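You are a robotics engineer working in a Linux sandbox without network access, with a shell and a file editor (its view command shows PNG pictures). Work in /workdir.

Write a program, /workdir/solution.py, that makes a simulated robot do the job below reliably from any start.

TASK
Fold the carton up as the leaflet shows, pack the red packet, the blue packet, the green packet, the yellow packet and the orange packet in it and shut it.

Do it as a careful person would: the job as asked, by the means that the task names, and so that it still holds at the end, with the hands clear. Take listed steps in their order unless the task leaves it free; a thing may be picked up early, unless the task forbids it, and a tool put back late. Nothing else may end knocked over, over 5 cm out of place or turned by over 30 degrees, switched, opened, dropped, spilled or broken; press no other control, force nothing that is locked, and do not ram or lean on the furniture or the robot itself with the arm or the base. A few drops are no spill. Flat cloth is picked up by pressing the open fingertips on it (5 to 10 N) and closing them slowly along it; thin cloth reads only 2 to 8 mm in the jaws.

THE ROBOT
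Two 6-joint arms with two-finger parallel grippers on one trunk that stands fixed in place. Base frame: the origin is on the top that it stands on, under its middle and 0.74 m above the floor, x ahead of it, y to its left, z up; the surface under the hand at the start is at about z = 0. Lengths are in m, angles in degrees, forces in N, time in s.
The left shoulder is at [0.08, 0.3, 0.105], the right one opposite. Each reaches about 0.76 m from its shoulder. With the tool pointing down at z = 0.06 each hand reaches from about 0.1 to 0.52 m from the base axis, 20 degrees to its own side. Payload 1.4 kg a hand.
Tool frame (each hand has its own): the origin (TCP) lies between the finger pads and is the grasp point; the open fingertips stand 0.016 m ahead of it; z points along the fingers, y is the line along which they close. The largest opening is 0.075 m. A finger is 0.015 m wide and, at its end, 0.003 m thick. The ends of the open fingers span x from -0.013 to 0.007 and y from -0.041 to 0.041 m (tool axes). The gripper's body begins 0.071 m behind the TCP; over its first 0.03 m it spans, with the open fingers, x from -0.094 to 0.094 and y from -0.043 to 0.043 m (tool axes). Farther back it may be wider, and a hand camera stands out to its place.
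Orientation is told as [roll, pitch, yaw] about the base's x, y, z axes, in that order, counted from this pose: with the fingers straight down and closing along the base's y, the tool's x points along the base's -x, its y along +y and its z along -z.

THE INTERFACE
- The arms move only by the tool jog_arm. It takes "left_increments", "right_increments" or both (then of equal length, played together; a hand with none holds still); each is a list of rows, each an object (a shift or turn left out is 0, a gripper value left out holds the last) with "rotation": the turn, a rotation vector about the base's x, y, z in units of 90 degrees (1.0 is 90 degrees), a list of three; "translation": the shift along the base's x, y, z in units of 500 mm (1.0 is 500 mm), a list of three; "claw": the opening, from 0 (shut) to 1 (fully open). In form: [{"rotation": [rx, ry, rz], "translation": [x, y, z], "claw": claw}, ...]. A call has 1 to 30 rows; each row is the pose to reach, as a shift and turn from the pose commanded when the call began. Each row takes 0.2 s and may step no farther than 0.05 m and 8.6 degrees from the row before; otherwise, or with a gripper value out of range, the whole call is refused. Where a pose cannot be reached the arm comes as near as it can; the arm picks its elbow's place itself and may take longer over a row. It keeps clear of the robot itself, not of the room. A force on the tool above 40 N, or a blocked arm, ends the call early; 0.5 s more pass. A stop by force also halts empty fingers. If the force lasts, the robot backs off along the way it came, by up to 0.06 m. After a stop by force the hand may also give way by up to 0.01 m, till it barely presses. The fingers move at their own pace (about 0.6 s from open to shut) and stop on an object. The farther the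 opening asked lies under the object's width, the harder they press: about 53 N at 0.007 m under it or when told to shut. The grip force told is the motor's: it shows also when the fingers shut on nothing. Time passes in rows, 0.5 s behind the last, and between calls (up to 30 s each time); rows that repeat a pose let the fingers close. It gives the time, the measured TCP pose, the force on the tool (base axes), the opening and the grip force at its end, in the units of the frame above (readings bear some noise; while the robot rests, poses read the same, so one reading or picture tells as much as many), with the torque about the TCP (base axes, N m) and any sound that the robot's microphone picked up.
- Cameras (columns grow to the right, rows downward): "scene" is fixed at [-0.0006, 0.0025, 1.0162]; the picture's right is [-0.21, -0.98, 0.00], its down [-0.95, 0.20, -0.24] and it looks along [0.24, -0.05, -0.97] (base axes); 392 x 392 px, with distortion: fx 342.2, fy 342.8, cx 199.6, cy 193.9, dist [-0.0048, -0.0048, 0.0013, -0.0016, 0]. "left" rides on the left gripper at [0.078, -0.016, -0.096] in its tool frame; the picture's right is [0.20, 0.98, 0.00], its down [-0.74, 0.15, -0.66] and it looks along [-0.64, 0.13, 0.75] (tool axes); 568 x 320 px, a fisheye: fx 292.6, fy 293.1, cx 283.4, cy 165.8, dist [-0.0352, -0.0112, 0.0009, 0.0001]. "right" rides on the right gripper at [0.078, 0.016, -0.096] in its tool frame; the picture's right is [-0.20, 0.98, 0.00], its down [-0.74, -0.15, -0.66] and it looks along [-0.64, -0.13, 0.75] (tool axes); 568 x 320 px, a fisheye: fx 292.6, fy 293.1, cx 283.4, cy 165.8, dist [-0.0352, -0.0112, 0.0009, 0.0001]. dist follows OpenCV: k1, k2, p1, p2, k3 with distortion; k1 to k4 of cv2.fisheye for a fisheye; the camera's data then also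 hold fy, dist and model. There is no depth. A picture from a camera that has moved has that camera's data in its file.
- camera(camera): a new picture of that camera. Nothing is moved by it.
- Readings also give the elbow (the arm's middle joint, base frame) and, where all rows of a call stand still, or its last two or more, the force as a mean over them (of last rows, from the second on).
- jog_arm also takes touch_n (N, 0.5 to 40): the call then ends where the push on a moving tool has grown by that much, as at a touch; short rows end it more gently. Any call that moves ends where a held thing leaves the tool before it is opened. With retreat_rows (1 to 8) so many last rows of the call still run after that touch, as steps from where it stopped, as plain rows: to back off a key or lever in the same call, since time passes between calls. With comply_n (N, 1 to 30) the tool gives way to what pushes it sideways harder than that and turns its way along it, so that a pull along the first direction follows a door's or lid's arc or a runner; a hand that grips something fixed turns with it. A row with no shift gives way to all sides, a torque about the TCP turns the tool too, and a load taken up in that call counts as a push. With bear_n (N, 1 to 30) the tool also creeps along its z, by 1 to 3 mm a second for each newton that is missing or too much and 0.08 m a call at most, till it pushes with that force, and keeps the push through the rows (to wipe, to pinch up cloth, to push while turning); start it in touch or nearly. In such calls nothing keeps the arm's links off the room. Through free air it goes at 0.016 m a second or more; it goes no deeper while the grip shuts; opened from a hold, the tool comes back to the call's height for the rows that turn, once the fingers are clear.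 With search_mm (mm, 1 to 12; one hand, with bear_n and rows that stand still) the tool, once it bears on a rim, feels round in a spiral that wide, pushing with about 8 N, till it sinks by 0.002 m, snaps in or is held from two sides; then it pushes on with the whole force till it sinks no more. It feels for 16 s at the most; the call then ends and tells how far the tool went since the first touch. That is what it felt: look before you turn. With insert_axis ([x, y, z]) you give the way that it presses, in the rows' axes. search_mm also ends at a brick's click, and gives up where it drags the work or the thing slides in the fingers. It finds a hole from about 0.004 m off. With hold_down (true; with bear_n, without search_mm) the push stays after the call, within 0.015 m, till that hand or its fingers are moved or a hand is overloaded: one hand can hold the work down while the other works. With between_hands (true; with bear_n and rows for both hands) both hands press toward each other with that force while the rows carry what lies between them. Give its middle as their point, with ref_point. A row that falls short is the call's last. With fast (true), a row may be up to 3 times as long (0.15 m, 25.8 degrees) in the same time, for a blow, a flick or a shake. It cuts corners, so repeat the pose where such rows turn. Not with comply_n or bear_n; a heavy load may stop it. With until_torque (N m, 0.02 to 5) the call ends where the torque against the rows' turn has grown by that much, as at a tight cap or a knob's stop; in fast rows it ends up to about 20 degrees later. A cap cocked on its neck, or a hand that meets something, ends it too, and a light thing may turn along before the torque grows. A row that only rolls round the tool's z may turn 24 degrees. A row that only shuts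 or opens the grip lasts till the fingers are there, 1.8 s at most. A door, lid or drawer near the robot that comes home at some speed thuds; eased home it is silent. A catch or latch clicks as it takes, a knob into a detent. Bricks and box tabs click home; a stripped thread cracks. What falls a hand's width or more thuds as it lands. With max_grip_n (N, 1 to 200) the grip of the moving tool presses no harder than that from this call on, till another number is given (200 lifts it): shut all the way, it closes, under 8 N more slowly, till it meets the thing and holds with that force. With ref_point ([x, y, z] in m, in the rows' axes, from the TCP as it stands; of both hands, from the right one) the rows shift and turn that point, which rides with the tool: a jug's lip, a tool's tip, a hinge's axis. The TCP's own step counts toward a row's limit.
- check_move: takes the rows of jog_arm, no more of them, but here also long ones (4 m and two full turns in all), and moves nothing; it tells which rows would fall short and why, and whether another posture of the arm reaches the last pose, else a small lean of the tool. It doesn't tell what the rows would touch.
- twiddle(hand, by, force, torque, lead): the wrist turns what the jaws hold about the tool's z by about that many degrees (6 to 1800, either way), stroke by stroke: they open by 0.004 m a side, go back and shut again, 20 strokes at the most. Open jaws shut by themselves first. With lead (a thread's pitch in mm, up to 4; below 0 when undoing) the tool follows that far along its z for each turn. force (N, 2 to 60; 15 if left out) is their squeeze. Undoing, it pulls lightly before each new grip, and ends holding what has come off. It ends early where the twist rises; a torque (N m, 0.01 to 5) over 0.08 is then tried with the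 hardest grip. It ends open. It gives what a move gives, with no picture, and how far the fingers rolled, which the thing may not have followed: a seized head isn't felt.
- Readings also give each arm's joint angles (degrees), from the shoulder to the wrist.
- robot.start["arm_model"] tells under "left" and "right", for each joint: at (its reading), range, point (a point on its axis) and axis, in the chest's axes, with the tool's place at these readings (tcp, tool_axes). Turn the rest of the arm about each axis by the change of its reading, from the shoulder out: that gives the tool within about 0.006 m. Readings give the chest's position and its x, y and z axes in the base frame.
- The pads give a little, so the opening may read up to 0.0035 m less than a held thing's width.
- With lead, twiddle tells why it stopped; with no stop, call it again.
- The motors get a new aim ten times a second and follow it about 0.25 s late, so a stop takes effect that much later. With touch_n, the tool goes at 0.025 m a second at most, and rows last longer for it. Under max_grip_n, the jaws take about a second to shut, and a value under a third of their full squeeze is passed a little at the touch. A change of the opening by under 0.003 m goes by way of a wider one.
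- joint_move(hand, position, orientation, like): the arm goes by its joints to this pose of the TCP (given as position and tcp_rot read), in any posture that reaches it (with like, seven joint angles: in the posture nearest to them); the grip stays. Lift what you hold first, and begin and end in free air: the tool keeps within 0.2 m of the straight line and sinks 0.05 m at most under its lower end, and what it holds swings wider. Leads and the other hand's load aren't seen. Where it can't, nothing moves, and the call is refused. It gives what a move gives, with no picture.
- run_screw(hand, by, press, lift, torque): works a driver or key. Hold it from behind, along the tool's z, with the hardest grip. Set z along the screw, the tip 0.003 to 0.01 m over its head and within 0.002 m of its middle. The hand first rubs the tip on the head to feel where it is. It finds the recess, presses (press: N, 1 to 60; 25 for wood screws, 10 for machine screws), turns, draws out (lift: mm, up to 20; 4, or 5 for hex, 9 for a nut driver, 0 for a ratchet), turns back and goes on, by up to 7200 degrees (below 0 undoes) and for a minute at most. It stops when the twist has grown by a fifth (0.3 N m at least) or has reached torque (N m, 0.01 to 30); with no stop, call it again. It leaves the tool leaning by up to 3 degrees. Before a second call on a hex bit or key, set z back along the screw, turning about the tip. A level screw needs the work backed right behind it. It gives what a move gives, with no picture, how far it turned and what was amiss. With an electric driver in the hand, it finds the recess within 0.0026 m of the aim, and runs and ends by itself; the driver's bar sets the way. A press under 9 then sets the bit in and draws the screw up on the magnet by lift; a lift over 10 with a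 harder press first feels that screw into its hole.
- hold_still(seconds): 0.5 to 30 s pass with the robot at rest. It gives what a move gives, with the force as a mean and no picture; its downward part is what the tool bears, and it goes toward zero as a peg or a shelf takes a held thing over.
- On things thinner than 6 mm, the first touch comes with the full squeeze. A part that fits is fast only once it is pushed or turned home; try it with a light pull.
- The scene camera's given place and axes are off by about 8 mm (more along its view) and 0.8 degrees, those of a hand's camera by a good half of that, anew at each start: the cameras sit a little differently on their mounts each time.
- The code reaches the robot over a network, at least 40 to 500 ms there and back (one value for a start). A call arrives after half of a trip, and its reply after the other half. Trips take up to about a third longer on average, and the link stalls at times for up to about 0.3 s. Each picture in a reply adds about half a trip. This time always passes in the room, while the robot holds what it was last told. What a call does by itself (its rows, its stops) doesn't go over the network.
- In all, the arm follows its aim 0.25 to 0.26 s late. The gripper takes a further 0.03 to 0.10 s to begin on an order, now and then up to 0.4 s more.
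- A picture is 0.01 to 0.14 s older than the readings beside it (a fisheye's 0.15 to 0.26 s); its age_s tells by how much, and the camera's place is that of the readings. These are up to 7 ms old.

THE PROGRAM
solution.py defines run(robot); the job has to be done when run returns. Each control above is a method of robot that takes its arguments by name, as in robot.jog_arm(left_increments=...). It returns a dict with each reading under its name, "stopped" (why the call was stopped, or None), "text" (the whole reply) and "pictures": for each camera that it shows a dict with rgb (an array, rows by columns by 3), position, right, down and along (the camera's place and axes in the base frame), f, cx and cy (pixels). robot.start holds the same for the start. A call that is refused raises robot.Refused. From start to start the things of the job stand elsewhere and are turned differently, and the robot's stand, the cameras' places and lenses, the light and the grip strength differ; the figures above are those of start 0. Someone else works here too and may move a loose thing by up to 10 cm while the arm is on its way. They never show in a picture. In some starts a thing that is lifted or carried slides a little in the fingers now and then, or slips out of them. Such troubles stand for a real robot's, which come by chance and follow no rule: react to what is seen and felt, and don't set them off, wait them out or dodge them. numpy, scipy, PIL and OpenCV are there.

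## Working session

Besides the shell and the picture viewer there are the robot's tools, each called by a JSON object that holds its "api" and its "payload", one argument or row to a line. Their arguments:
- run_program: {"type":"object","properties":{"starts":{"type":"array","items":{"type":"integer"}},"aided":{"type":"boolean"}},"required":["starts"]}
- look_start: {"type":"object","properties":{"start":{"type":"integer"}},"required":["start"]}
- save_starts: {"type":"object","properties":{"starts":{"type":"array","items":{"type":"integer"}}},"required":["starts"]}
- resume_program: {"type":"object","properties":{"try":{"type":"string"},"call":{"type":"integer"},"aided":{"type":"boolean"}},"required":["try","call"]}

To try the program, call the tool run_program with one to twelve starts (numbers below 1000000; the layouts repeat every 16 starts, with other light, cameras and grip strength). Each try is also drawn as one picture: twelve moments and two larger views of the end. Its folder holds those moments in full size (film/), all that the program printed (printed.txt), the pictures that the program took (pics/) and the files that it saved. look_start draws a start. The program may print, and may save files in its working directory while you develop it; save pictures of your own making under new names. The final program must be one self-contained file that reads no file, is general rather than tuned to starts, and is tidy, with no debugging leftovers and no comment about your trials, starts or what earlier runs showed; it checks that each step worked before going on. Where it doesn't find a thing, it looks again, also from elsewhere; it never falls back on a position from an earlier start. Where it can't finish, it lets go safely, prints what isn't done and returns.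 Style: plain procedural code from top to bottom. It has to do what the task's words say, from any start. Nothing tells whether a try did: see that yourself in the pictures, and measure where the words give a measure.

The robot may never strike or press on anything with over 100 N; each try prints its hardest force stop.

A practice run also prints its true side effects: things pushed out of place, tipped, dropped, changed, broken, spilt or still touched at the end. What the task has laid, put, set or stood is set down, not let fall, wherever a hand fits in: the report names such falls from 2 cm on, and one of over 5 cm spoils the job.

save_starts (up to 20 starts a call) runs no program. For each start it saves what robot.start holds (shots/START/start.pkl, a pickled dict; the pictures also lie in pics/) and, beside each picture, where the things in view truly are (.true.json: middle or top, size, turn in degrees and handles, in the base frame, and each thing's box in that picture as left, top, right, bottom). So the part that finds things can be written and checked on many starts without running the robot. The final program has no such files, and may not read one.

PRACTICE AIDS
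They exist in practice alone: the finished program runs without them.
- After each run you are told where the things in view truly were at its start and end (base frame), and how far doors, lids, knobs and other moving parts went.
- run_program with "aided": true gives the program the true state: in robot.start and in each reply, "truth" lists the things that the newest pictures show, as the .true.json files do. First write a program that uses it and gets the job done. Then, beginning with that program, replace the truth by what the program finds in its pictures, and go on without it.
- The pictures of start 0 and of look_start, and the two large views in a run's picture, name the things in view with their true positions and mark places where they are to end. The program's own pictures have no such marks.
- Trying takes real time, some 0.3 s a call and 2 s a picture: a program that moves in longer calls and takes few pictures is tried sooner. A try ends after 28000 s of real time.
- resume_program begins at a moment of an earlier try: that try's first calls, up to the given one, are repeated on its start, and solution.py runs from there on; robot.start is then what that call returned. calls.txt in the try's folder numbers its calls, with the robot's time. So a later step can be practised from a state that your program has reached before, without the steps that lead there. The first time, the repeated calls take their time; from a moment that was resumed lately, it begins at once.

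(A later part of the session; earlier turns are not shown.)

```bash
cd /workdir && cat src/shut.py src/main.py
```

```text
# ---------------------------------------------------------------- shutting
LID_SHAPES = {'back': (88, 87, 85, 70, 50, 45, 25),
              'lid': (93, 80, 62, 50, 42, 15, 0),
              'flap': (85, 90, 62, 62, 62, 62, 62)}


def insist(hand, tolerance=0.003, most=9):
    """Bear on harder or softer till the loaded hand stands at its aim."""
    for _ in range(3):
        miss = apply(arms[hand]['aim'], TIP) - tip(hand)
        if np.linalg.norm(miss) < tolerance:
            return
        J = jacobian(hand, arms[hand]['read'])[:3]
        force = arms[hand]['force'][:3] + np.linalg.solve(J / STIFFNESS @ J.T + 0.0003 * np.eye(3), miss)
        move(**{hand: pose(force=force * min(1, most / np.linalg.norm(force)))})


def behind_lid(wall, angle, along, lean, gap=0, inward=0, down=0):
    """The right hand's upper finger on the outside of the lid; with the hand open, the lower one backs the box."""
    site, pitch = facing(carton()), np.interp(wall, (30, 90), (8, -4))
    T = spot(site, 'right', 0, *on_lid(wall, angle, along, 3), lean, pitch, finger=-gap / 2 - 1)
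    return pose(T, gap / 75, toward(site, 'right', 0, -inward, -down))


def before_lid(y, z, lean=45, inward=0, down=0, **more):
    site = facing(carton())
    return pose(spot(site, 'left', 0, y, z, lean, -8), 0, toward(site, 'left', 0, -inward, -down), **more)


def on_flap(lid, flap, off=3, **more):
    y, z = profile((45, 90), (123, 90 + lid), (21, 90 + lid + flap), (off, lid + flap))
    return before_lid(-y, z, **more)


def bring_lid_over():
    """Hold the front wall down, get under the lid and lead it over till the flap hangs above the front wall."""
    box, below = carton(), min(bend('back') + 0.7 * bend('lid'), 45) - 9
    move(left=[before_lid(70, 80, 55), before_lid(64, 58, 55), before_lid(64, 50, 55),
               before_lid(64, 50, 55, 1, 7, lead=0, rows=2)],
         right=[behind_lid(38, 0, 200, 30), behind_lid(below + 6, 0, 165, 50), behind_lid(below, 0, 145, 60)])
    move(right=[behind_lid(below, 0, 98, 60), behind_lid(45, 0, 98, 62), behind_lid(65, 0, 80, 60),
                behind_lid(85, 0, 60, 55, 0, 1), behind_lid(90, 15, 58, 50, 20, 2)])
    move(right=[behind_lid(90, 35, 59, 45, 45, 2, 1), behind_lid(90, 50, 60, 42, 70, 2, 1),
                behind_lid(90, 63, 60, 42, 75, 3, 2.5)])
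    if astray('right') > 0.014:
        raise Trouble('the lid is caught on something')
    move(left=[before_lid(70, 55, 55), before_lid(100, 65), before_lid(100, 85)],
         right=pose(force=toward(facing(box), 'right', 0, -2, -3), lead=0))
    expect('back', 89, 2)
    expect('lid', 61, 4)
    if not look(HANDS, ['flap']) or not lies_at(box, 0.02, 10):
        raise Trouble('the box has not stayed between the hands')


def shut_lid():
    """Bend the flap in behind the front wall while the lid comes down, and press the lid home."""
    bring_box(FOR_LID)
    bring_lid_over()
    site, flap = facing(carton()), bend('flap') - 3
    move(left=[on_flap(63, flap - 5, 20), on_flap(63, flap)])
    move(left=[on_flap(63, 75, inward=1, down=1), on_flap(63, 95, inward=3)])
    move(left=on_flap(65, 120, 0, inward=4, lean=50), right=pose(force=toward(site, 'right', 0, -5, -4)))
    insist('left')
    move(left=on_flap(72, 118, 0, inward=4, down=1, lean=50), right=behind_lid(90, 72, 61, 39, 75, 4, 3))
    move(left=on_flap(78, 112, 0, inward=4, down=1), right=behind_lid(90, 80, 62, 35, 75, 4, 3))
    move(left=before_lid(90, 60), right=behind_lid(90, 82, 62, 35, 75, 0, 3))
    move(right=[behind_lid(90, 85, 63, 33, 75, 0, 4), behind_lid(90, 91, 64, 30, 75, 0, 7)])
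    rest(3)
    world['lid home'] = astray('right') < 0.009
    move(left=before_lid(120, 90),
         right=[behind_lid(90, 85, 55, 30, 75), pose(spot(site, 'right', 0, 130, 120, 30, -8))])


def is_shut():
    """The hand has felt the lid go home, and it shows so from one of the views."""
    for first in range(len(OVERVIEWS)):
        inspect('left', shapes=LID_SHAPES, first=first)
        if not world['lid home']:
            break
        if bend('back') > 78 and bend('back') + bend('lid') > 171:
            return True
    return False


# ---------------------------------------------------------------- the job
def get_ready():
    find_carton()
    place_blank(0.012)
    calibrate()


def shut_box():
    attempt('shutting the lid', shut_lid, is_shut)


def run(robot):
    steps = [('finding the blank', get_ready),
             *((f'raising the {hand} side wall', raise_side, hand) for hand in HANDS),
             ('folding the ears', fold_ears),
             ('locking the front wall', close_front),
             ('folding the back wall, the wings and the flap', fold_lid),
             *((f'packing the {name} packet', pack_packet, name) for name in SIZES),
             ('shutting the lid', shut_box)]
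    begin(robot)
    for k, (_, step, *arguments) in enumerate(steps):
        try:
            step(*arguments)
        except (Trouble, Unfinished) as reason:
            print(f'Stopped: {reason}. Not done:', ', '.join(what for what, *_ in steps[k:]))
            let_go()
            break
    else:
        print('The carton is folded, packed and shut.')
    go_look('left', PARKED, 1)
```

```bash
cd /workdir && cat src/mot.py src/look.py
```

```text
# ---------------------------------------------------------------- moving the soft arms
STIFFNESS = np.array([80.0, 80, 80, 10, 10, 10])
SAG = np.radians([0, 0.14, 0.15, 0, 0, 0])
TIP = np.array([0.0015, 0.0, 0.016])
OPENING = 0.075
ROOM = np.eye(4)
PARKED = (260, 285, 160, -18, -22, -75)
arms = {hand: {} for hand in HANDS}
world = {}


class Trouble(Exception):
    """A step has gone wrong and may be tried again."""


class Unfinished(Exception):
    """The job cannot be finished."""


def take_reply(reply):
    world['reply'] = reply
    world['clicks'] += reply.get('text', '').count('click')
    for hand in HANDS:
        arms[hand].update(read=joints_for(hand, tool_read(reply, hand)), width=reply[hand + '_gripper_width'])
    return reply


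def tool(hand):
    """Where the tool truly is, by the readings and the calibration."""
    return truly(hand, arms[hand]['read'], known['mean'][ARM[hand]])


def tip(hand):
    return apply(tool(hand), TIP)


def jacobian(hand, q):
    T, points, axes = chain(hand, q)
    return np.hstack([np.cross(axes, apply(T, TIP) - points), axes]).T


def friction(q):
    """How far each joint trails its aim while it moves."""
    return np.radians([0.45, 0.55 + 0.11 * abs(5.4 + 8.1 * np.sin(q[1])), 1.07, 1.12, 1.0, 0.85])


def blend(A, B, share, R=None):
    """The tool frame part of the way along the fingertip's straight line, turned evenly or as given."""
    if R is None:
        R = turn(share * turn_vector(B[:3, :3] @ A[:3, :3].T)) @ A[:3, :3]
    return frame(R, apply(A, TIP) * (1 - share) + apply(B, TIP) * share - R @ TIP)


def joints_along(hand, A, B, count):
    """Joint angles from A to B. Where a joint's end bars the shortest turn, the hand turns as its joints allow."""
    shares = np.linspace(0, 1, count + 1)
    straight = np.linspace(joints_to(hand, A), joints_to(hand, B), count + 1)
    by_joints = [truly(hand, q, known['mean'][ARM[hand]])[:3, :3] for q in straight]
    for turns in ([None] * len(shares), by_joints):
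        way = np.array([joints_to(hand, blend(A, B, share, R)) for share, R in zip(shares, turns)])
        if ((way[1:] > Q_LOW - 0.03) & (way[1:] < Q_HIGH + 0.03)).all():
            return way
    raise Trouble(f'the {hand} arm does not reach')


def apart(A, B):
    return np.linalg.norm(A[:3, 3] - B[:3, 3]), np.degrees(np.linalg.norm(turn_vector(A[:3, :3] @ B[:3, :3].T)))


def take_over(hand):
    """Make the arm's aim known again by sending it to where it stands."""
    arm = arms[hand]
    arm.update(sent=np.clip(arm['read'], Q_LOW + 0.02, Q_HIGH - 0.02), adrift=False)
    T = forward(hand, arm['sent'])
    angles = Rotation.from_matrix(T[:3, :3] @ DOWN).as_euler('xyz', degrees=True)
    try:
        take_reply(world['robot'].joint_move(hand=hand, position=T[:3, 3].tolist(), orientation=angles.tolist()))
    except world['robot'].Refused:
        arm['adrift'] = True


def rows_needed(hand, start, end):
    """Into how many rows the way between two sets of joint angles has to be cut."""
    for parts in itertools.count(1):
        marks = [forward(hand, q) for q in np.linspace(start, end, parts + 1)]
        if np.less([apart(A, B) for A, B in zip(marks, marks[1:])], (0.045, 8.0)).all():
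            return parts


def send(tracks, tries=3, **options):
    """Play rows of (joint aims, claw) for one or both hands."""
    for hand in tracks:
        if arms[hand]['adrift']:
            take_over(hand)
    rows = {hand: [] for hand in tracks}
    last = {hand: arms[hand]['sent'] for hand in tracks}
    for step in zip(*tracks.values()):
        step = {hand: (np.clip(q, Q_LOW + 0.01, Q_HIGH - 0.01), claw) for hand, (q, claw) in zip(tracks, step)}
        parts = max(rows_needed(hand, last[hand], q) for hand, (q, _) in step.items())
        for hand, (q, claw) in step.items():
            rows[hand] += [(last[hand] + (q - last[hand]) * (i + 1) / parts, claw) for i in range(parts)]
            last[hand] = q
    count = max(map(len, rows.values()))
    for first in range(0, count, 30):
        arguments = {}
        for hand in tracks:
            start = forward(hand, arms[hand]['sent'])
            arguments[hand + '_increments'] = []
            for q, claw in rows[hand][first:first + 30]:
                T = forward(hand, q)
                arguments[hand + '_increments'].append({
                    'translation': ((T - start)[:3, 3] / 0.5).tolist(),
                    'rotation': (turn_vector(T[:3, :3] @ start[:3, :3].T) / (np.pi / 2)).tolist(),
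                    'claw': float(np.clip(claw, 0, 1))})
                arms[hand]['sent'] = q
        try:
            reply = take_reply(world['robot'].jog_arm(**arguments, **options))
        except world['robot'].Refused as refusal:
            reply = dict(stopped=str(refusal), text='')
        text = reply['text']
        short = re.search(r'out of reach.*?row (\d+)', text) or re.search(r'row (\d+).*left the tool', text)
        if reply['stopped'] or short:
            idle = {hand: [(0.75 * arm['sent'] + 0.25 * arm['read'], arm['claw'])] * count
                    for hand, arm in arms.items()}
            for hand in HANDS:
                take_over(hand)
            if short and tries and 'other arm' not in text:
                done = min(first + int(short[1]), count - 1)
                return send({hand: rows.get(hand, idle[hand])[done:] for hand in HANDS}, tries - 1, **options)
            for hand in HANDS:
                arms[hand].update(way=np.zeros(6), aim=tool(hand), force=np.zeros(6))
            raise Trouble(reply['stopped'] or 'a pose was out of reach')


def pose(T=None, claw=None, force=None, pace=0.02, rows=1, finger=0, lead=None, torque=(0, 0, 0)):
    """One stop on a hand's way; what is left out stays as it was.

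    The hand bears on with force, at finger mm along its y. pace is the way per row, rows their least number, and lead
    the share of the joints' friction that the aim makes up for.
    """
    if force is not None:
        force = np.r_[force, np.cross(T[:3, 1] * finger / 1000, force) if finger else torque]
    if lead is None and T is not None:
        lead = 1.0
    return dict(aim=T, claw=claw, force=force, pace=pace, rows=rows, lead=lead)


def move(tight=None, grip=None, **ways):
    """Lead the hands through their stops; the k-th stops of both hands are reached together."""
    tracks, planned = {hand: [] for hand in ways}, {hand: dict(arms[hand]) for hand in ways}
    ways = {hand: way if isinstance(way, list) else [way] for hand, way in ways.items()}
    for k in range(max(map(len, ways.values()))):
        stops, count = {}, 1
        for hand, way in ways.items():
            stop = dict(way[k] if k < len(way) else pose())
            if stop['force'] is None and stop['aim'] is not None:
                stop['force'] = np.zeros(6)
            stops[hand] = stop = {key: planned[hand][key] if value is None else value for key, value in stop.items()}
            far, turned = apart(planned[hand]['aim'], stop['aim'])
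            count = max(count, stop['rows'], int(max(far / stop['pace'], turned / 7.0)) + 1)
        for hand, stop in stops.items():
            arm = planned[hand]
            before, *way = joints_along(hand, arm['aim'], stop['aim'], count)
            for share, q in zip(np.arange(1, count + 1) / count, way):
                force = arm['force'] * (1 - share) + np.asarray(stop['force']) * share
                arm['way'] = np.clip(arm['way'] + (q - before) / np.radians(0.15), -1, 1)
                lead = arm['way'] * friction(q) * (arm['lead'] * (1 - share) + stop['lead'] * share)
                aim = q + lead - SAG + jacobian(hand, q).T @ force / STIFFNESS
                tracks[hand].append((aim, arm['claw'] + (stop['claw'] - arm['claw']) * share))
                before = q
            arm.update(aim=stop['aim'], claw=stop['claw'], lead=stop['lead'], force=np.asarray(stop['force'], float))
    for hand, track in tracks.items():
        track.append(track[-1])
        arms[hand].update(planned[hand])
    send(tracks, **({'max_grip_n': grip} if grip else {}))
    if tight:
        settle(list(ways), tight)


def settle(hands, tolerance):
    """Take out what friction has left between the free hands and their aims."""
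    for _ in range(3):
        tracks = {}
        for hand in hands:
            arm = arms[hand]
            if not arm['force'].any() and astray(hand) > tolerance:
                q = joints_to(hand, arm['aim'])
                miss = np.clip(q - arm['read'], -0.03, 0.03)
                counts = np.abs(miss) * np.linalg.norm(jacobian(hand, q)[:3], axis=0) > 0.4 * tolerance
                onward = np.sign(miss) * (arm['sent'] - arm['read']) > 0.4 * friction(q)
                aim = np.where(onward, arm['sent'] + miss, q + np.sign(miss) * friction(q) * 0.9)
                arm['way'] = np.where(counts, np.sign(miss), arm['way'])
                tracks[hand] = [(np.where(counts, aim, arm['sent']), arm['claw'])]
        if not tracks:
            return
        send(tracks)


def astray(hand):
    """How far the fingertip is from its aim."""
    return np.linalg.norm(tip(hand) - apply(arms[hand]['aim'], TIP))


def other(hand):
    return 'left' if hand == 'right' else 'right'


def cos_sin(degrees):
    return np.cos(np.radians(degrees)), np.sin(np.radians(degrees))


def spot(site, hand, x, y, z, lean=0, pitch=-10, yaw=0, finger=0):
    """A tool frame from its fingertip in mm; y, lean and finger count toward the hand's own side."""
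    s = SIDE[hand]
    for eased in range(0, 30, 2):
        R = site[:3, :3] @ rz(np.radians(s * yaw)) @ rx(np.radians(-s * lean)) @ ry(np.radians(pitch - eased)) @ DOWN
        T = frame(R, apply(site, np.array([x, s * y, z]) / 1000) - R @ (TIP + [0, s * finger / 1000, 0]))
        if joints_for(hand, T)[3] < np.radians(80):
            break
    return T


def toward(site, hand, x, y, z):
    return site[:3, :3] @ (x, SIDE[hand] * y, z)


def above(T, height=0.065, claw=None):
    return pose(frame(p=(0, 0, max(0, height - apply(T, TIP)[2]))) @ T, claw, pace=0.035)


def raised(hand, height=0.065):
    return [pose(force=(0, 0, 0), rows=2)] * bool(arms[hand]['force'].any()) + [above(arms[hand]['aim'], height)]


def rest(seconds):
    take_reply(world['robot'].hold_still(seconds=seconds))


def parked(hand):
    return pose(spot(ROOM, hand, *PARKED), pace=0.04)


def begin(robot):
    forget()
    world.update({'robot': robot, 'clicks': 0, 'latched': False, 'packets': {}, 'set down': None, 'lid home': False})
    take_reply(robot.hold_still(seconds=0.5))
    for hand, arm in arms.items():
        arm.update(sent=arm['read'], aim=tool(hand), way=np.zeros(6), force=np.zeros(6), lead=1.0, adrift=False,
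                   claw=np.clip(arm['width'] / OPENING, 0, 1))


def let_go():
    """Take the load off both hands, open them a little and lift them clear."""
    for hand, arm in arms.items():
        try:
            here, claw = tool(hand), min(1, arm['width'] / OPENING + 0.2)
            move(grip=200, **{hand: [pose(here, lead=0, rows=2), pose(claw=claw, rows=3), above(here, 0.085)]})
        except Trouble as trouble:
            print('While letting go:', trouble)


# ---------------------------------------------------------------- looking at the carton
# Fingertip x, y, z, lean, pitch and yaw of a hand whose camera sees the middle of the table.
OVERVIEWS = [(203, 95, 124, 0, -4, -75), (340, 130, 114, 0, 0, -100), (190, 120, 120, 5, -8, -35)]
FAR_VIEWS = [(200, 140, 155, -3, -17, -60), (310, 120, 135, 0, -22, -110), (230, 105, 130, 0, -22, -85)]
CLOSE_VIEWS = [(320, 100, 75, 25, -5, -45), (250, 50, 70, 55, -5, 0),
               (170, 70, 75, 25, -22, -8), (187, 96, 65, -8, -10, -13)]


def carton():
    return box_frame(known['mean'])


def bend(name):
    return known['mean'][BENDS[CREASES.index(name)]]


def expect(name, angle, spread=6.0):
    suppose([BENDS[CREASES.index(name)]], angle, spread)
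    known['creep'][CREASES.index(name)] = min(2, 0.6 * spread)


def expect_at(box, spread=8.0):
    suppose(PLACE, (*box[:2, 3] * 1000, heading(box)), (spread, spread, spread / 2))


def take_view(hand):
    picture = world['robot'].camera(camera=hand)['pictures'][hand]
    return prepare(hand, picture, *({name: arms[name][key] for name in HANDS} for key in ('read', 'width')))


def share_found(fit, names=tuple(PANELS)):
    chosen = np.isin(fit['names'], names)
    return fit['hits'][chosen].sum() / (fit['worth'][chosen].sum() + 1)


def best_fit(views, index, choices, spreads):
    """The best of the fits that start from each of these beliefs."""
    fits = []
    for choice in choices:
        before = {key: value.copy() for key, value in known.items()}
        suppose(index, choice, spreads)
        fits.append(fit_carton(views))
        known.update(before)
    return max(fits, key=lambda fit: fit['score'])


def look(hands, doubts=(), shapes=None, touched=True):
    """Bring the beliefs in line with new pictures, and tell whether they fit.

    All angles are tried for the creases in doubt; shapes gives sets of angles to try for a chain of creases.
    """
    views = [take_view(hand) for hand in hands]
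    loose = np.r_[PLACE, BENDS, ARM[hands[0]][12:15]]
    drift = np.r_[5, 5, 2, known['creep']] * (1 if touched else 0.05)
    known['spread'][loose, loose] += np.r_[drift, [0.4] * 3] ** 2
    fit = fit_carton(views)
    if shapes:
        index = BENDS[[CREASES.index(name) for name in shapes]]
        fit = best_fit(views, index, zip(*shapes.values()), 8)
        suppose(index, fit['mean'][index], 5)
    if share_found(fit) < 0.42:
        around = [(x, y, 0) for x in range(-90, 91, 45) for y in range(-90, 91, 45)]
        fit = best_fit(views, PLACE, known['mean'][PLACE] + around, (18, 18, 9))
        if share_found(fit) < 0.36:
            return False
        suppose(PLACE, fit['mean'][PLACE], (4, 4, 2))
        fit = fit_carton(views)
    for name in doubts:
        index = BENDS[CREASES.index(name)]
        angle = likeliest_angle(views, fit['mean'], index, -40 if 'ear' in name else 0)
        if abs(angle - fit['mean'][index]) > 4:
            rival = best_fit(views, [index], [angle], 4)
            if rival['score'] > fit['score'] + 1:
                fit = rival
                suppose([index], fit['mean'][index], 4)
    believe(fit)
    return True


def go_look(hand, place, claw=0, site=ROOM):
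    """Bring a hand's camera to a place and park the other hand. Tells whether they got there."""
    try:
        move(**{hand: pose(spot(site, hand, *place), claw, pace=0.04), other(hand): parked(other(hand))})
    except Trouble as trouble:
        print('Going to look:', trouble)
        let_go()
        return False
    return True


def inspect(hand, doubts=(), shapes=None, first=0):
    views = [(viewer, place) for viewer in (hand, other(hand)) for place in OVERVIEWS[first:] + OVERVIEWS[:first]]
    for viewer, place in 2 * (views if carton()[1, 0] > -0.7 else [('left', place) for place in FAR_VIEWS]):
        if go_look(viewer, place) and look([viewer, other(viewer)], doubts, shapes):
            return
    raise Unfinished('the carton is not to be seen')


def find_carton():
    """Find the flat blank, and learn from it and from the fingers how the cameras and the joints truly lie."""
    found = False
    for hand in HANDS:
        for place in OVERVIEWS:
            go_look(hand, place, 1)
            view = take_view(hand)
            believe(fit_mount(view))
            fit = fit_carton([view]) if found else None
            if not found or share_found(fit) < 0.5:
                fit = best_fit([view], PLACE, blank_places(view), (15, 15, 4))
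            if share_found(fit) > 0.5:
                believe(fit)
                found = True
    if not found:
        raise Unfinished('the blank is not to be seen')


def calibrate():
    for hand in HANDS:
        for place in CLOSE_VIEWS:
            go_look(hand, place)
            look([hand], touched=False)


def attempt(what, step, check, tries=4):
    """Do a step, and again as long as its check tells that it has not worked."""
    for _ in range(tries):
        try:
            step()
        except Trouble as trouble:
            print(f'{what}: {trouble}')
            let_go()
        if check():
            return
    raise Unfinished(what + ' did not work')


def bent(hand, least, name, *doubts, first=0):
    """Look, and tell whether this crease stands at this angle at least."""
    inspect(hand, sorted((name, *doubts), key=CREASES.index), first=first)
    return bend(name) >= least
```

```bash
cd /workdir && cat src/see.py
```

```text
# ---------------------------------------------------------------- the carton's cut (mm; x toward the lid, z inward)
def band(start, end, width, tapered=None):
    return [(start, -width), (start, width), (end, tapered or width), (end, -(tapered or width))]


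# Each panel with its parent and its corners; the first two corners lie on its crease. The base can tip on the table.
PANELS = {'base': (None, band(-66.5, 66.6, 96.5)),
          'front': ('base', band(-66.5, -111.5, 96.5)),
          'top': ('front', band(-111.5, -118.3, 93.1)),
          'inner': ('top', band(-118.3, -161.4, 93.1, 90.5)),
          'back': ('base', band(66.6, 111.6, 96.5)),
          'lid': ('back', band(111.6, 234.6, 91.9)),
          'flap': ('lid', band(234.6, 272.6, 87.8, 75.4))}
for name, parent, corners in (
        ('side', 'base', [(-63.2, 96.5), (63.2, 96.5), (63.2, 141.6), (-63.2, 141.6)]),
        ('front ear', '{} side', [(-63.2, 99.9), (-63.2, 139.7), (-101.3, 139.7), (-121.7, 129.6), (-121.7, 99.9)]),
        ('back ear', '{} side', [(63.2, 99.9), (63.2, 139.7), (96.7, 139.7), (116.3, 129.6), (116.3, 99.9)]),
        ('wing', 'lid', [(228.9, 91.9), (117, 91.9), (120.4, 101), (131.1, 113), (146.9, 123), (159.6, 129.1),
                         (214.7, 129.1)])):
    PANELS.update({f'{hand} {name}': (parent.format(hand), np.array(corners) * (1, SIDE[hand])) for hand in HANDS})
CREASES = list(PANELS)
SLOTS = [((-59.8, 37), (-59.8, 70)), ((-59.8, -37), (-59.8, -70))]


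def hinged(point, axis, degrees):
    """The turn about a line through a point given in mm."""
    R, p = turn(np.radians(degrees) * np.array(axis)), np.array(point) / 1000
    return frame(R, p - R @ p)


def placed(x, y, yaw):
    return frame(rz(np.radians(yaw)), (x, y, 0))


def heading(T):
    return np.degrees(np.arctan2(T[1, 0], T[0, 0]))


def borders(name):
    """The starts, ends and outward normals of a panel's borders."""
    starts = np.c_[PANELS[name][1], np.zeros(len(PANELS[name][1]))]
    ends = np.roll(starts, -1, 0)
    out = np.cross(ends - starts, (0, 0, 1))
    return starts, ends, out / np.linalg.norm(out, axis=1)[:, None] * np.sign(out[0] @ (starts[0] - starts.mean(0)))


BORDERS = {name: borders(name) for name in PANELS}


def panel_frames(box, angles):
    frames = {None: box}
    for name, angle in zip(CREASES, angles):
        starts, _, out = BORDERS[name]
        frames[name] = frames[PANELS[name][0]] @ hinged(starts[0] + (0, 0, 1.5), (-out[0, 1], out[0, 0], 0), angle)
    return frames


def pieces(start, end, length=6.0):
    """A line given in mm as short pieces in m."""
    marks = np.linspace(start, end, max(2, round(np.linalg.norm(np.subtract(end, start)) / length) + 1)) / 1000
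    return np.stack([marks[:-1], marks[1:]], 1)


def hidden(points, eye, frames):
    """Which of the points lie behind a panel."""
    behind = np.zeros(len(points), bool)
    for name, (starts, _, out) in BORDERS.items():
        normals = np.vstack([out, (0, 0, 1), (0, 0, -1)])
        levels = np.r_[(out * starts).sum(1) - 0.3, 2.6, -0.4] / 1000
        near, far = (apply(inverse(frames[name]), p) @ normals.T - levels for p in (points, eye))
        share = near / (near - far + 1e-12)
        behind |= np.where(near > far, share, 0).max(1, initial=0) < np.where(near > far, 1, share).min(1, initial=1)
    return behind


def carton_lines(box, angles, eye):
    """For each panel, in its own frame, the pieces of edges and creases that show from this place."""
    frames, lines = panel_frames(box, angles), {}
    bends = dict(zip(CREASES, np.radians(angles)))
    for name, (starts, ends, out) in BORDERS.items():
        seen_from = apply(inverse(frames[name]), eye) * 1000
        if name == 'base':
            found = [pieces((*a, 3), (*b, 3)) for a, b in SLOTS]
        else:
            corner = (0, 0, 1.5) - out[0] * 1.5 * np.tan(np.clip(bends[name], 0, 2) / 2)
            found = [pieces(starts[0] + shift, ends[0] + shift) for shift in ((0, 0, 1.5) + corner, (0, 0, 0))
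                     if bends[name] > 0.3]
            for a, b, normal in zip(starts[1:], ends[1:], out[1:]):
                up = (0, 0, 1.5 + np.sign(seen_from[2]) * (0.5 if normal @ (seen_from - a) > 0 else 1.5))
                if not any(parent == name and BORDERS[child][2][0] @ normal < -0.999
                           for child, (parent, _) in PANELS.items()):
                    found.append(pieces(a + up, b + up))
        lines[name] = np.vstack(found + [np.zeros((0, 2, 3))])
    shows = ~hidden(np.vstack([apply(frames[name], line.mean(1)) for name, line in lines.items()]), eye, frames)
    parts = np.split(shows, np.cumsum([len(line) for line in lines.values()]))
    return {name: line[part] for (name, line), part in zip(lines.items(), parts)}


# ---------------------------------------------------------------- fitting lines to a picture
def edge_peaks(image, free, ends, reach, polarity):
    """Across each piece, the places and weights of the most marked steps and thin lines."""
    way = ends[:, 1] - ends[:, 0]
    across = way[:, ::-1] * (-1, 1) / (np.linalg.norm(way, axis=1)[:, None] + 1e-9)
    offsets = np.arange(-reach - 5, reach + 5.1, 0.5)
    grid = ends.mean(1)[:, None] + across[:, None] * offsets[:, None]
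    profile = np.mean([sample(image, grid + way[:, None] * k) for k in np.linspace(-0.5, 0.5, 5)], 0)
    step, line = (gaussian_filter1d(profile, width, axis=1, order=order) for width, order in ((2.0, 1), (2.8, 2)))
    step -= gaussian_filter1d(profile, 8, axis=1, order=1)
    energy = np.maximum(polarity * step[..., 0], 0) if polarity else np.sqrt((step ** 2 + (3.6 * line) ** 2).sum(2))
    clear = sample(free, grid) > 0.99
    floor = np.clip(3.5 * np.median(energy[clear]), 0.005, 0.014) if clear.any() else 1
    tops = (energy >= np.roll(energy, 1, 1)) & (energy > np.roll(energy, -1, 1)) & clear & (np.abs(offsets) <= reach)
    best = np.argsort(-energy * tops, 1)[:, :8]
    strength = np.take_along_axis(energy * tops, best, 1) ** 2
    rival = np.take_along_axis(maximum_filter1d(energy * tops, 13, 1), best, 1) ** 2
    return across, offsets[best], strength / (rival + floor ** 2), clear[:, len(offsets) // 2]


def fit_lines(views, model, mean, root, polarity=0):
    """The state near its mean whose lines lie best on the pictures' edges, with its spread and the pieces' hits.

    model(view, state) gives the visible pieces' names and a function that tells, for nearby states, their ends in the
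    camera's frame. The columns of root are the ways in which the state may differ from its mean.
    """
    best = np.zeros(root.shape[1])
    unit, luck = np.eye(len(best)), np.random.default_rng(0)
    for scatter, tries in ((1.0, 60), (0.3, 20), (0.05, 1)):
        state, parts = mean + root @ best, []
        for view in views:
            names, lines = model(view, state)
            ends = project(view, lines(state))
            shifts = np.stack([project(view, lines(state + 0.001 * column)).mean(1) for column in root.T], 2)
            shifts = (shifts - ends.mean(1)[..., None]) / 0.001
            reach = int(np.clip(2.5 * scatter * np.percentile(np.linalg.norm(shifts, axis=(1, 2)), 97), 6, 70))
            across, places, weights, clear = edge_peaks(view['shades'], view['free'], ends, reach, polarity)
            parts.append([part[clear] for part in (names, ends, (shifts * across[..., None]).sum(1), places, weights)])
        names, ends, J, places, weights = map(np.concatenate, zip(*parts))
        worth = np.clip(np.linalg.norm(ends[:, 1] - ends[:, 0], axis=1) / 5, 0.2, 1.3)
        places = places + (J @ best)[:, None]
        guesses = best + scatter * luck.normal(size=(tries, len(best))) * np.linspace(0, 1.4, tries)[:, None]
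        for loose in (0.3, 0.25, 0.2, 0.15, 0.1, 0.07, 0.05, 0.03, 0.02, 0, 0, 0):
            variance = 1.2 ** 2 + (J * J).sum(1) * loose ** 2 * scatter
            near = weights * np.exp(-0.5 * (places - (guesses @ J.T)[..., None]) ** 2 / variance[:, None])
            total = near.sum(2)
            pull = worth * total / (total + 0.25) / (5 * variance)
            sureness = (J.T * pull[:, None]) @ J + unit
            aims = (near * places).sum(2) / (total + 1e-12)
            guesses = np.linalg.solve(sureness, ((pull * aims) @ J)[..., None])[..., 0]
        hits = near.max(2) * worth
        k = np.argmax(hits.sum(1) - 0.7 * (guesses ** 2).sum(1))
        best = guesses[k]
    return dict(mean=mean + root @ best, spread=root @ np.linalg.solve(sureness[k], root.T), hits=hits[k], worth=worth,
                score=hits[k].sum() - 0.35 * worth.sum() - 0.7 * best @ best, names=names)


# ---------------------------------------------------------------- what is known of the arms and the carton
# One state, in mm and degrees: each arm's errors (six joint zeros, six joint scales, its foot's place, its tool's
# length), each camera's mount, the joints' play in the newest picture, the carton's place and its creases' angles.
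ARM = {'left': np.arange(0, 16), 'right': np.arange(16, 32)}
MOUNT = {'left': np.arange(32, 38), 'right': np.arange(38, 44)}
PLAY = {'left': np.arange(44, 50), 'right': np.arange(50, 56)}
PLACE, BENDS = np.arange(56, 59), np.arange(59, 59 + len(CREASES))
ARM_MEAN = [0, 0, -0.3, 0.6, 0, 0, -1.25, -0.55, -0.2, -0.6, -0.6, -0.7, 2, 0, -1.7, -6]
ARM_SPREAD = [0.7, 0.4, 0.6, 1.8, 1.5, 2.6, 0.3, 0.25, 0.25, 0.35, 0.4, 0.3, 8, 3.5, 1.5, 2]
MOUNT_SPREAD = [4, 4, 5, 0.5, 0.5, 0.7]
PLAY_SPREAD = [0.12, 0.15, 0.1, 0.2, 0.2, 0.35]
CAMERA_PLACE = {'left': (78.2, -16.27, -96.15), 'right': (78.2, 16.27, -96.15)}
CAMERA_TURN = {'left': (-34.35, -27.95, 74.67), 'right': (-29.5, -36.25, 96.8)}
FINGER_OUTLINE = np.array([(-24.6, 0, -10), (-3.9, 0, 16), (7.96, 0, 16), (7.96, 2.7, 16),
                           (7.96, 7.55, -10.8), (7.96, 15.57, -30)])
FINGER_SECTIONS = [(16, -4, 2.7), (-10, -24.6, 7.4), (-33, -50, 17), (-50, -94, 24), (-72, -94, 24)]
known = {}


def forget():
    known['mean'] = np.r_[ARM_MEAN * 2, np.zeros(27 + len(CREASES))]
    spreads = np.r_[ARM_SPREAD * 2, MOUNT_SPREAD * 2, PLAY_SPREAD * 2, [100] * 3, [0.05] * len(CREASES)]
    known['spread'] = np.diag(spreads ** 2)
    known['creep'] = np.array([0.01 if name == 'base' else 0.3 for name in CREASES])


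def suppose(index, values, spreads):
    """Put new beliefs in place of the old ones."""
    known['spread'][index, :] = known['spread'][:, index] = 0
    known['spread'][index, index] = np.square(spreads)
    known['mean'][index] = values


def mount(hand, error=np.zeros(6)):
    R = turn(np.radians(error[3:])) @ turn(np.radians(CAMERA_TURN[hand]))
    return frame(R, (CAMERA_PLACE[hand] + error[:3]) / 1000)


def truly(hand, q, errors):
    """Where the tool truly is at these joint readings."""
    T = forward(hand, q + np.radians(errors[:6] + errors[6:12] * (q - np.radians([-45 * SIDE[hand], 0, 20, 65, 0, 0]))))
    T[:3, 3] += (errors[12:15] + errors[15] * (T[:3, 2] + (0, 0, 1))) / 1000
    return T


def joints_to(hand, T):
    """The joint readings at which the tool truly is at this frame."""
    aim = T
    for _ in range(3):
        aim = aim @ inverse(truly(hand, joints_for(hand, aim), known['mean'][ARM[hand]])) @ T
    return joints_for(hand, aim)


def tool_seen(view, hand, state):
    return truly(hand, view['joints'][hand] + np.radians(state[PLAY[hand]]), state[ARM[hand]])


def eye_frame(view, state):
    return tool_seen(view, view['hand'], state) @ mount(view['hand'], state[MOUNT[view['hand']]])


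def box_frame(state):
    return placed(*state[PLACE] / (1000, 1000, 1))


def prepare(hand, picture, joints, widths):
    """A picture with what is needed to read it."""
    logs = np.log(picture['rgb'].astype(np.float32) + 10)
    shades = logs @ np.array([[0.25, 0.5, 0.25], [-0.9, 0.6, 0.3]], np.float32).T
    joints = {**joints, hand: joints_for(hand, camera_frame(picture) @ inverse(mount(hand)))}
    view = dict(picture, hand=hand, joints=joints, widths=widths, shades=shades)
    return dict(view, free=unmasked(view))


def unmasked(view):
    """Where in the picture neither a finger nor the lens's rim hides the room."""
    free = (cv2.blur(view['rgb'].max(2), (5, 5)) > 14).astype(np.uint8)
    to_eye = inverse(eye_frame(view, known['mean']))
    for hand in HANDS:
        T, half = to_eye @ tool_seen(view, hand, known['mean']), view['widths'][hand] * 500
        for side in (1, -1):
            rings = [[(x, side * (half + y), z) for x in (back, 8) for y in (0, thick * (1 if x > 0 else 0.6))]
                     for z, back, thick in FINGER_SECTIONS]
            for a, b in zip(rings, rings[1:]):
                corners = apply(T, np.array(a + b) / 1000)
                if (corners[:, 2] > 0.01).all():
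                    cv2.fillConvexPoly(free, cv2.convexHull(project(view, corners).round().astype(np.int32)), 0)
    return cv2.erode(free, np.ones((7, 7), np.uint8), borderValue=0).astype(np.float32)


def fit_mount(view):
    """Learn from the outline of the open fingers how the camera sits on the hand."""
    hand = view['hand']
    outline = FINGER_OUTLINE + (0, OPENING * 500, 0)
    fingers = outline, outline[::-1] * (1, -1, 1)
    lines = np.vstack([pieces(a, b, 2.5) for finger in fingers for a, b in zip(finger, finger[1:])])
    red = view['rgb'][..., [0, 0]].astype(np.float32) / 400
    ends = lambda state: apply(inverse(mount(hand, state[MOUNT[hand]])), lines)
    return fit_lines([dict(view, shades=red, free=np.ones(red.shape[:2], np.float32))],
                     lambda *_: (np.full(len(lines), 'finger'), ends),
                     known['mean'], np.linalg.cholesky(known['spread']), -1)


def fit_carton(views):
    return fit_lines(views, carton_model, known['mean'], np.linalg.cholesky(known['spread']))


def likeliest_angle(views, state, index, least):
    """The angle of one crease that fits best, whatever was expected of it."""
    column = np.eye(len(state))[index]
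    fits = [fit_lines(views, carton_model, np.where(column, angle, state), 9 * column[:, None])
            for angle in range(least, 111, 20)]
    return max(fits, key=lambda fit: fit['score'])['mean'][index]


def ground(view, height, cell):
    """A grid of points over the table and their pixels."""
    x, y = np.meshgrid(np.arange(-0.1, 0.62, cell), np.arange(-0.7, 0.7, cell))
    points = np.stack([x, y, np.full(x.shape, height)], -1)
    return points, project(view, apply(inverse(eye_frame(view, known['mean'])), points))


def blank_places(view, count=4, cell=0.004):
    """The likeliest places of the flat blank: where its outline parts lighter card from darker table."""
    points, pixels = ground(view, 0.003, cell)
    free = sample(view['free'], pixels)
    red, _, blue = np.moveaxis(sample(cv2.blur(view['rgb'], (3, 3)), pixels).astype(np.float32), -1, 0)
    free = cv2.erode(free * (red > 1.25 * blue), np.ones((3, 3), np.uint8))
    light = sample(cv2.blur(view['shades'], (3, 3)), pixels) @ np.float32([1, 2])
    light = cv2.GaussianBlur(light * free, (0, 0), 1.5) / (cv2.GaussianBlur(free, (0, 0), 1.5) + 1e-6)
    slope = np.array(np.gradient(light)[::-1]) * free
    slope = [cv2.GaussianBlur(part / (np.hypot(*slope) + 0.03), (0, 0), 1.5) for part in slope]
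    yaws, size, scores = np.arange(-72, 73, 3), round(0.3 / cell), []
    for yaw in yaws:
        shape = np.zeros((2 * size + 1,) * 2, np.float32)
        for starts, _, _ in BORDERS.values():
            panel = apply(placed(0, 0, yaw), starts)[:, :2] / 1000 / cell + size
            cv2.fillConvexPoly(shape, panel.round().astype(np.int32), 1)
        scores.append(sum(cv2.filter2D(part, -1, rim, borderType=cv2.BORDER_CONSTANT)
                          for part, rim in zip(slope, np.gradient(shape)[::-1])))
    scores = np.array(scores) * (np.hypot(points[..., 0] - 0.2, points[..., 1]) < 0.28)
    tops = np.argsort(-scores * (scores == maximum_filter(scores, (5, 9, 9))), None)[:count]
    return [(*points[row, column, :2] * 1000, yaws[k]) for k, row, column in zip(*np.unravel_index(tops, scores.shape))]


def believe(fit):
    known.update(mean=fit['mean'].copy(), spread=(fit['spread'] + fit['spread'].T) / 2)
    for hand in HANDS:
        suppose(PLAY[hand], 0, PLAY_SPREAD)


def carton_model(view, guess):
    lines = carton_lines(box_frame(guess), guess[BENDS], eye_frame(view, guess)[:3, 3])

    def ends(state):
        frames = panel_frames(inverse(eye_frame(view, state)) @ box_frame(state), state[BENDS])
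        return np.vstack([apply(frames[name], line) for name, line in lines.items()])

    return np.array([name for name, line in lines.items() for _ in line]), ends
```

```bash
cd /workdir && cat src/dev1.py; cat runs/073_start209/printed.txt; echo ----; cat runs/073_start211/printed.txt; ls runs/073_start211 runs/073_start211/film; ls runs/073_start211/pics | wc -l
```

```text
import pickle, time, sys, base64
np.set_printoptions(precision=1,suppress=True,linewidth=170)
LOG=[]; TRUE={}; STATES={}; NOTES=open('notes.txt','w'); RESUME=None
def note(*w): NOTES.write(' '.join(map(str,w))+'\n');NOTES.flush()
import builtins
def print(*w): note('PRINT',*w)
class Spy:
    def __init__(s,r): s.r=r; s.Refused=r.Refused; s.start=r.start; s.n=0
    def __getattr__(s,name):
        def call(**kw):
            if 'aim' in arms['left']: STATES[s.n]=pickle.dumps((known,{k:v for k,v in world.items() if k not in('robot','reply')},CLAW))
            r=getattr(s.r,name)(**kw); s.n+=1; CLAW.update({h:kw[h+'_increments'][-1]['claw'] for h in HANDS if h+'_increments' in kw})
            for t in r.get('truth',[]): TRUE[t['name'].replace('carton ','')]=dict(t,n=s.n)
            if name=='camera': LOG.append((kw['camera'],r['pictures'][kw['camera']],{h:dict(a) for h,a in arms.items()},dict(TRUE),s.n,STATES[s.n-1]))
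            for l in r['text'].split('\n'):
                if l and not l.startswith(('left_','right_','chest','clock','taken')) and not re.search('joints allow|stops so far',l): note('   !',s.n,name,re.sub('approached as far as the arm can: |; the commanded.*|; shor.*','',l))
            return r
        return call
CLAW={}
SHORT={'left side':'LS','right side':'RS','left front ear':'LF','right front ear':'RF','left back ear':'LB','right back ear':'RB','front wall':'F','wall top':'T','inner wall':'I','back wall':'B','lid':'L','lid flap':'P','left lid wing':'LW','right lid wing':'RW'}
MINE=dict(zip(CREASES,'X F T I B L P LS RS LF RF LB RB LW RW'.split()))
def restore(k,w):
    world.update(w)
    if 'creep' not in k:
        k=dict(mean=np.insert(k['mean'],59,0),spread=np.insert(np.insert(k['spread'],59,0,0),59,0,1));k['spread'][59,59]=1e-4;world['latched']=bool(w['locked'])
        k['creep']=np.where((abs(k['mean'][BENDS])>1)&~np.isin(CREASES,w['locked']),2,.3);k['creep'][0]=.01
    known.update(k)
def true_box():
    if 'carton' not in TRUE: return carton()
    c=TRUE['carton'];return placed(*c['centre'][:2],c['yaw']+90)
LAST={};I=lambda v:','.join('%d'%x for x in np.round(v))
def say(label='',hands=HANDS):
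    n=world['robot'].n;B=inverse(true_box());r=world['reply'];out=[]
    if 'carton' in TRUE:
        c=TRUE['carton'];now={'box':I([*(np.array(c['centre'])*1000),c['yaw']+90,c['tilt']]),**{SHORT[k]:'%d'%round(t['now']) for k,t in sorted(TRUE.items()) if k in SHORT}}
        now.update({k[:3]:I([*(np.array(t['centre'])*1000),t['yaw'],t['tilt']]) for k,t in TRUE.items() if k.endswith('packet') and 'centre' in t})
        out=['%s=%s'%(k,v) for k,v in now.items() if LAST.get(k,'0')!=v];LAST.update(now)
    note(n,label,*out,*['| %s %s e%s f%s w%.0f/%.0f'%(h[0],I(apply(B,tip(h))*1000),I(B[:3,:3]@(tip(h)-apply(arms[h]['aim'],TIP))*1000),I(B[:3,:3]@r[h+'_ft_force']),r[h+'_gripper_width']*1000,r.get(h+'_gripper_force',0)) for h in hands])
def snap(*cams):
    for cam in cams: world['robot'].camera(camera=cam)
_move,_rest,_look,_believe=move,rest,look,believe
def move(**k):
    label=sys._getframe(1).f_code.co_name
    try: _move(**k)
    finally:
        if label!='go_look': say(label,[h for h in HANDS if h in k])
def rest(t): _rest(t);say('rest',())
def believe(fit): _believe(fit);LAST['fit']=fit
def look(hand,doubts=(),shapes=None,**k):
    t=time.process_time();ok=_look(hand,doubts,shapes,**k);out=[];doubts=[*doubts,*(shapes or ())]
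    if 'carton' in TRUE:
        c=TRUE['carton'];out=['err',I(known['mean'][PLACE]-[c['centre'][0]*1000,c['centre'][1]*1000,(c['yaw']+270)%360-180])]
    T={SHORT[k]:t['now'] for k,t in TRUE.items() if k in SHORT and t['n']>=world['robot'].n-1}
    out+=['%s=%d'%(k,round(bend(n)))+('(%+d)'%round(bend(n)-T[k]) if k in T else '') for n,k in MINE.items() if n in doubts or abs(bend(n)-T.get(k,bend(n)))>4]
    note(world['robot'].n,'LOOK',hand[0][0],'%.2f'%share_found(LAST['fit']) if ok else 'LOST',I(known['mean'][PLACE]),*out,'%.0fs'%(time.process_time()-t));return ok
_packet_in=packet_in
def packet_in(view,name):
    f=_packet_in(view,name);t=TRUE.get(name+' packet')
    if f: note(world['robot'].n,'SEES',name,'%.2f %d'%(share_found(f,[name]),f['score']),I(f['mean']),*(['err',I([*(f['mean'][:3]-np.array(t['centre'])*1000),(f['mean'][5]-t['yaw']+90)%180-90])] if t and 'centre' in t else []))
    else: note(world['robot'].n,'SEES no',name)
    return f
_run,_begin=run,begin
def begin(robot): pass
def main(): _run(None)
def run(robot):
    _begin(Spy(robot))
    for t in robot.start.get('truth',[]): TRUE.setdefault(t['name'].replace('carton ',''),dict(t,n=0))
    if RESUME:
        k,w,c=pickle.loads(base64.b64decode(RESUME[1]));restore(k,w);world['robot'].n+=RESUME[0]
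        for h in HANDS: take_over(h);arms[h].update(aim=tool(h),claw=c[h])
    try: main()
    except (Trouble,Unfinished) as e: note('TROUBLE',e)
    finally: pickle.dump(LOG,open('log.pkl','wb'));world['robot'].hold_still(seconds=.5);pickle.dump(STATES,open('states.pkl','wb'))
shutting the lid: the lid is caught on something
shutting the lid: the lid is caught on something
shutting the lid: the lid is caught on something
The carton is folded, packed and shut.
----
raising the left side wall: the finger stuck under the wall
raising the left side wall: the finger stuck under the wall
Stopped: raising the left side wall did not work. Not done: raising the left side wall, raising the right side wall, folding the ears, locking the front wall, folding the back wall, the wings and the flap, packing the red packet, packing the blue packet, packing the green packet, packing the yellow packet, packing the orange packet, shutting the lid
runs/073_start211:
calls.txt
film
film.png
pics
printed.txt
solution.py

runs/073_start211/film:
00_0s.png
01_23s.png
02_49s.png
03_70s.png
04_86s.png
05_109s.png
06_140s.png
07_168s.png
08_212s.png
09_261s.png
10_336s.png
11_382s.png
82
```

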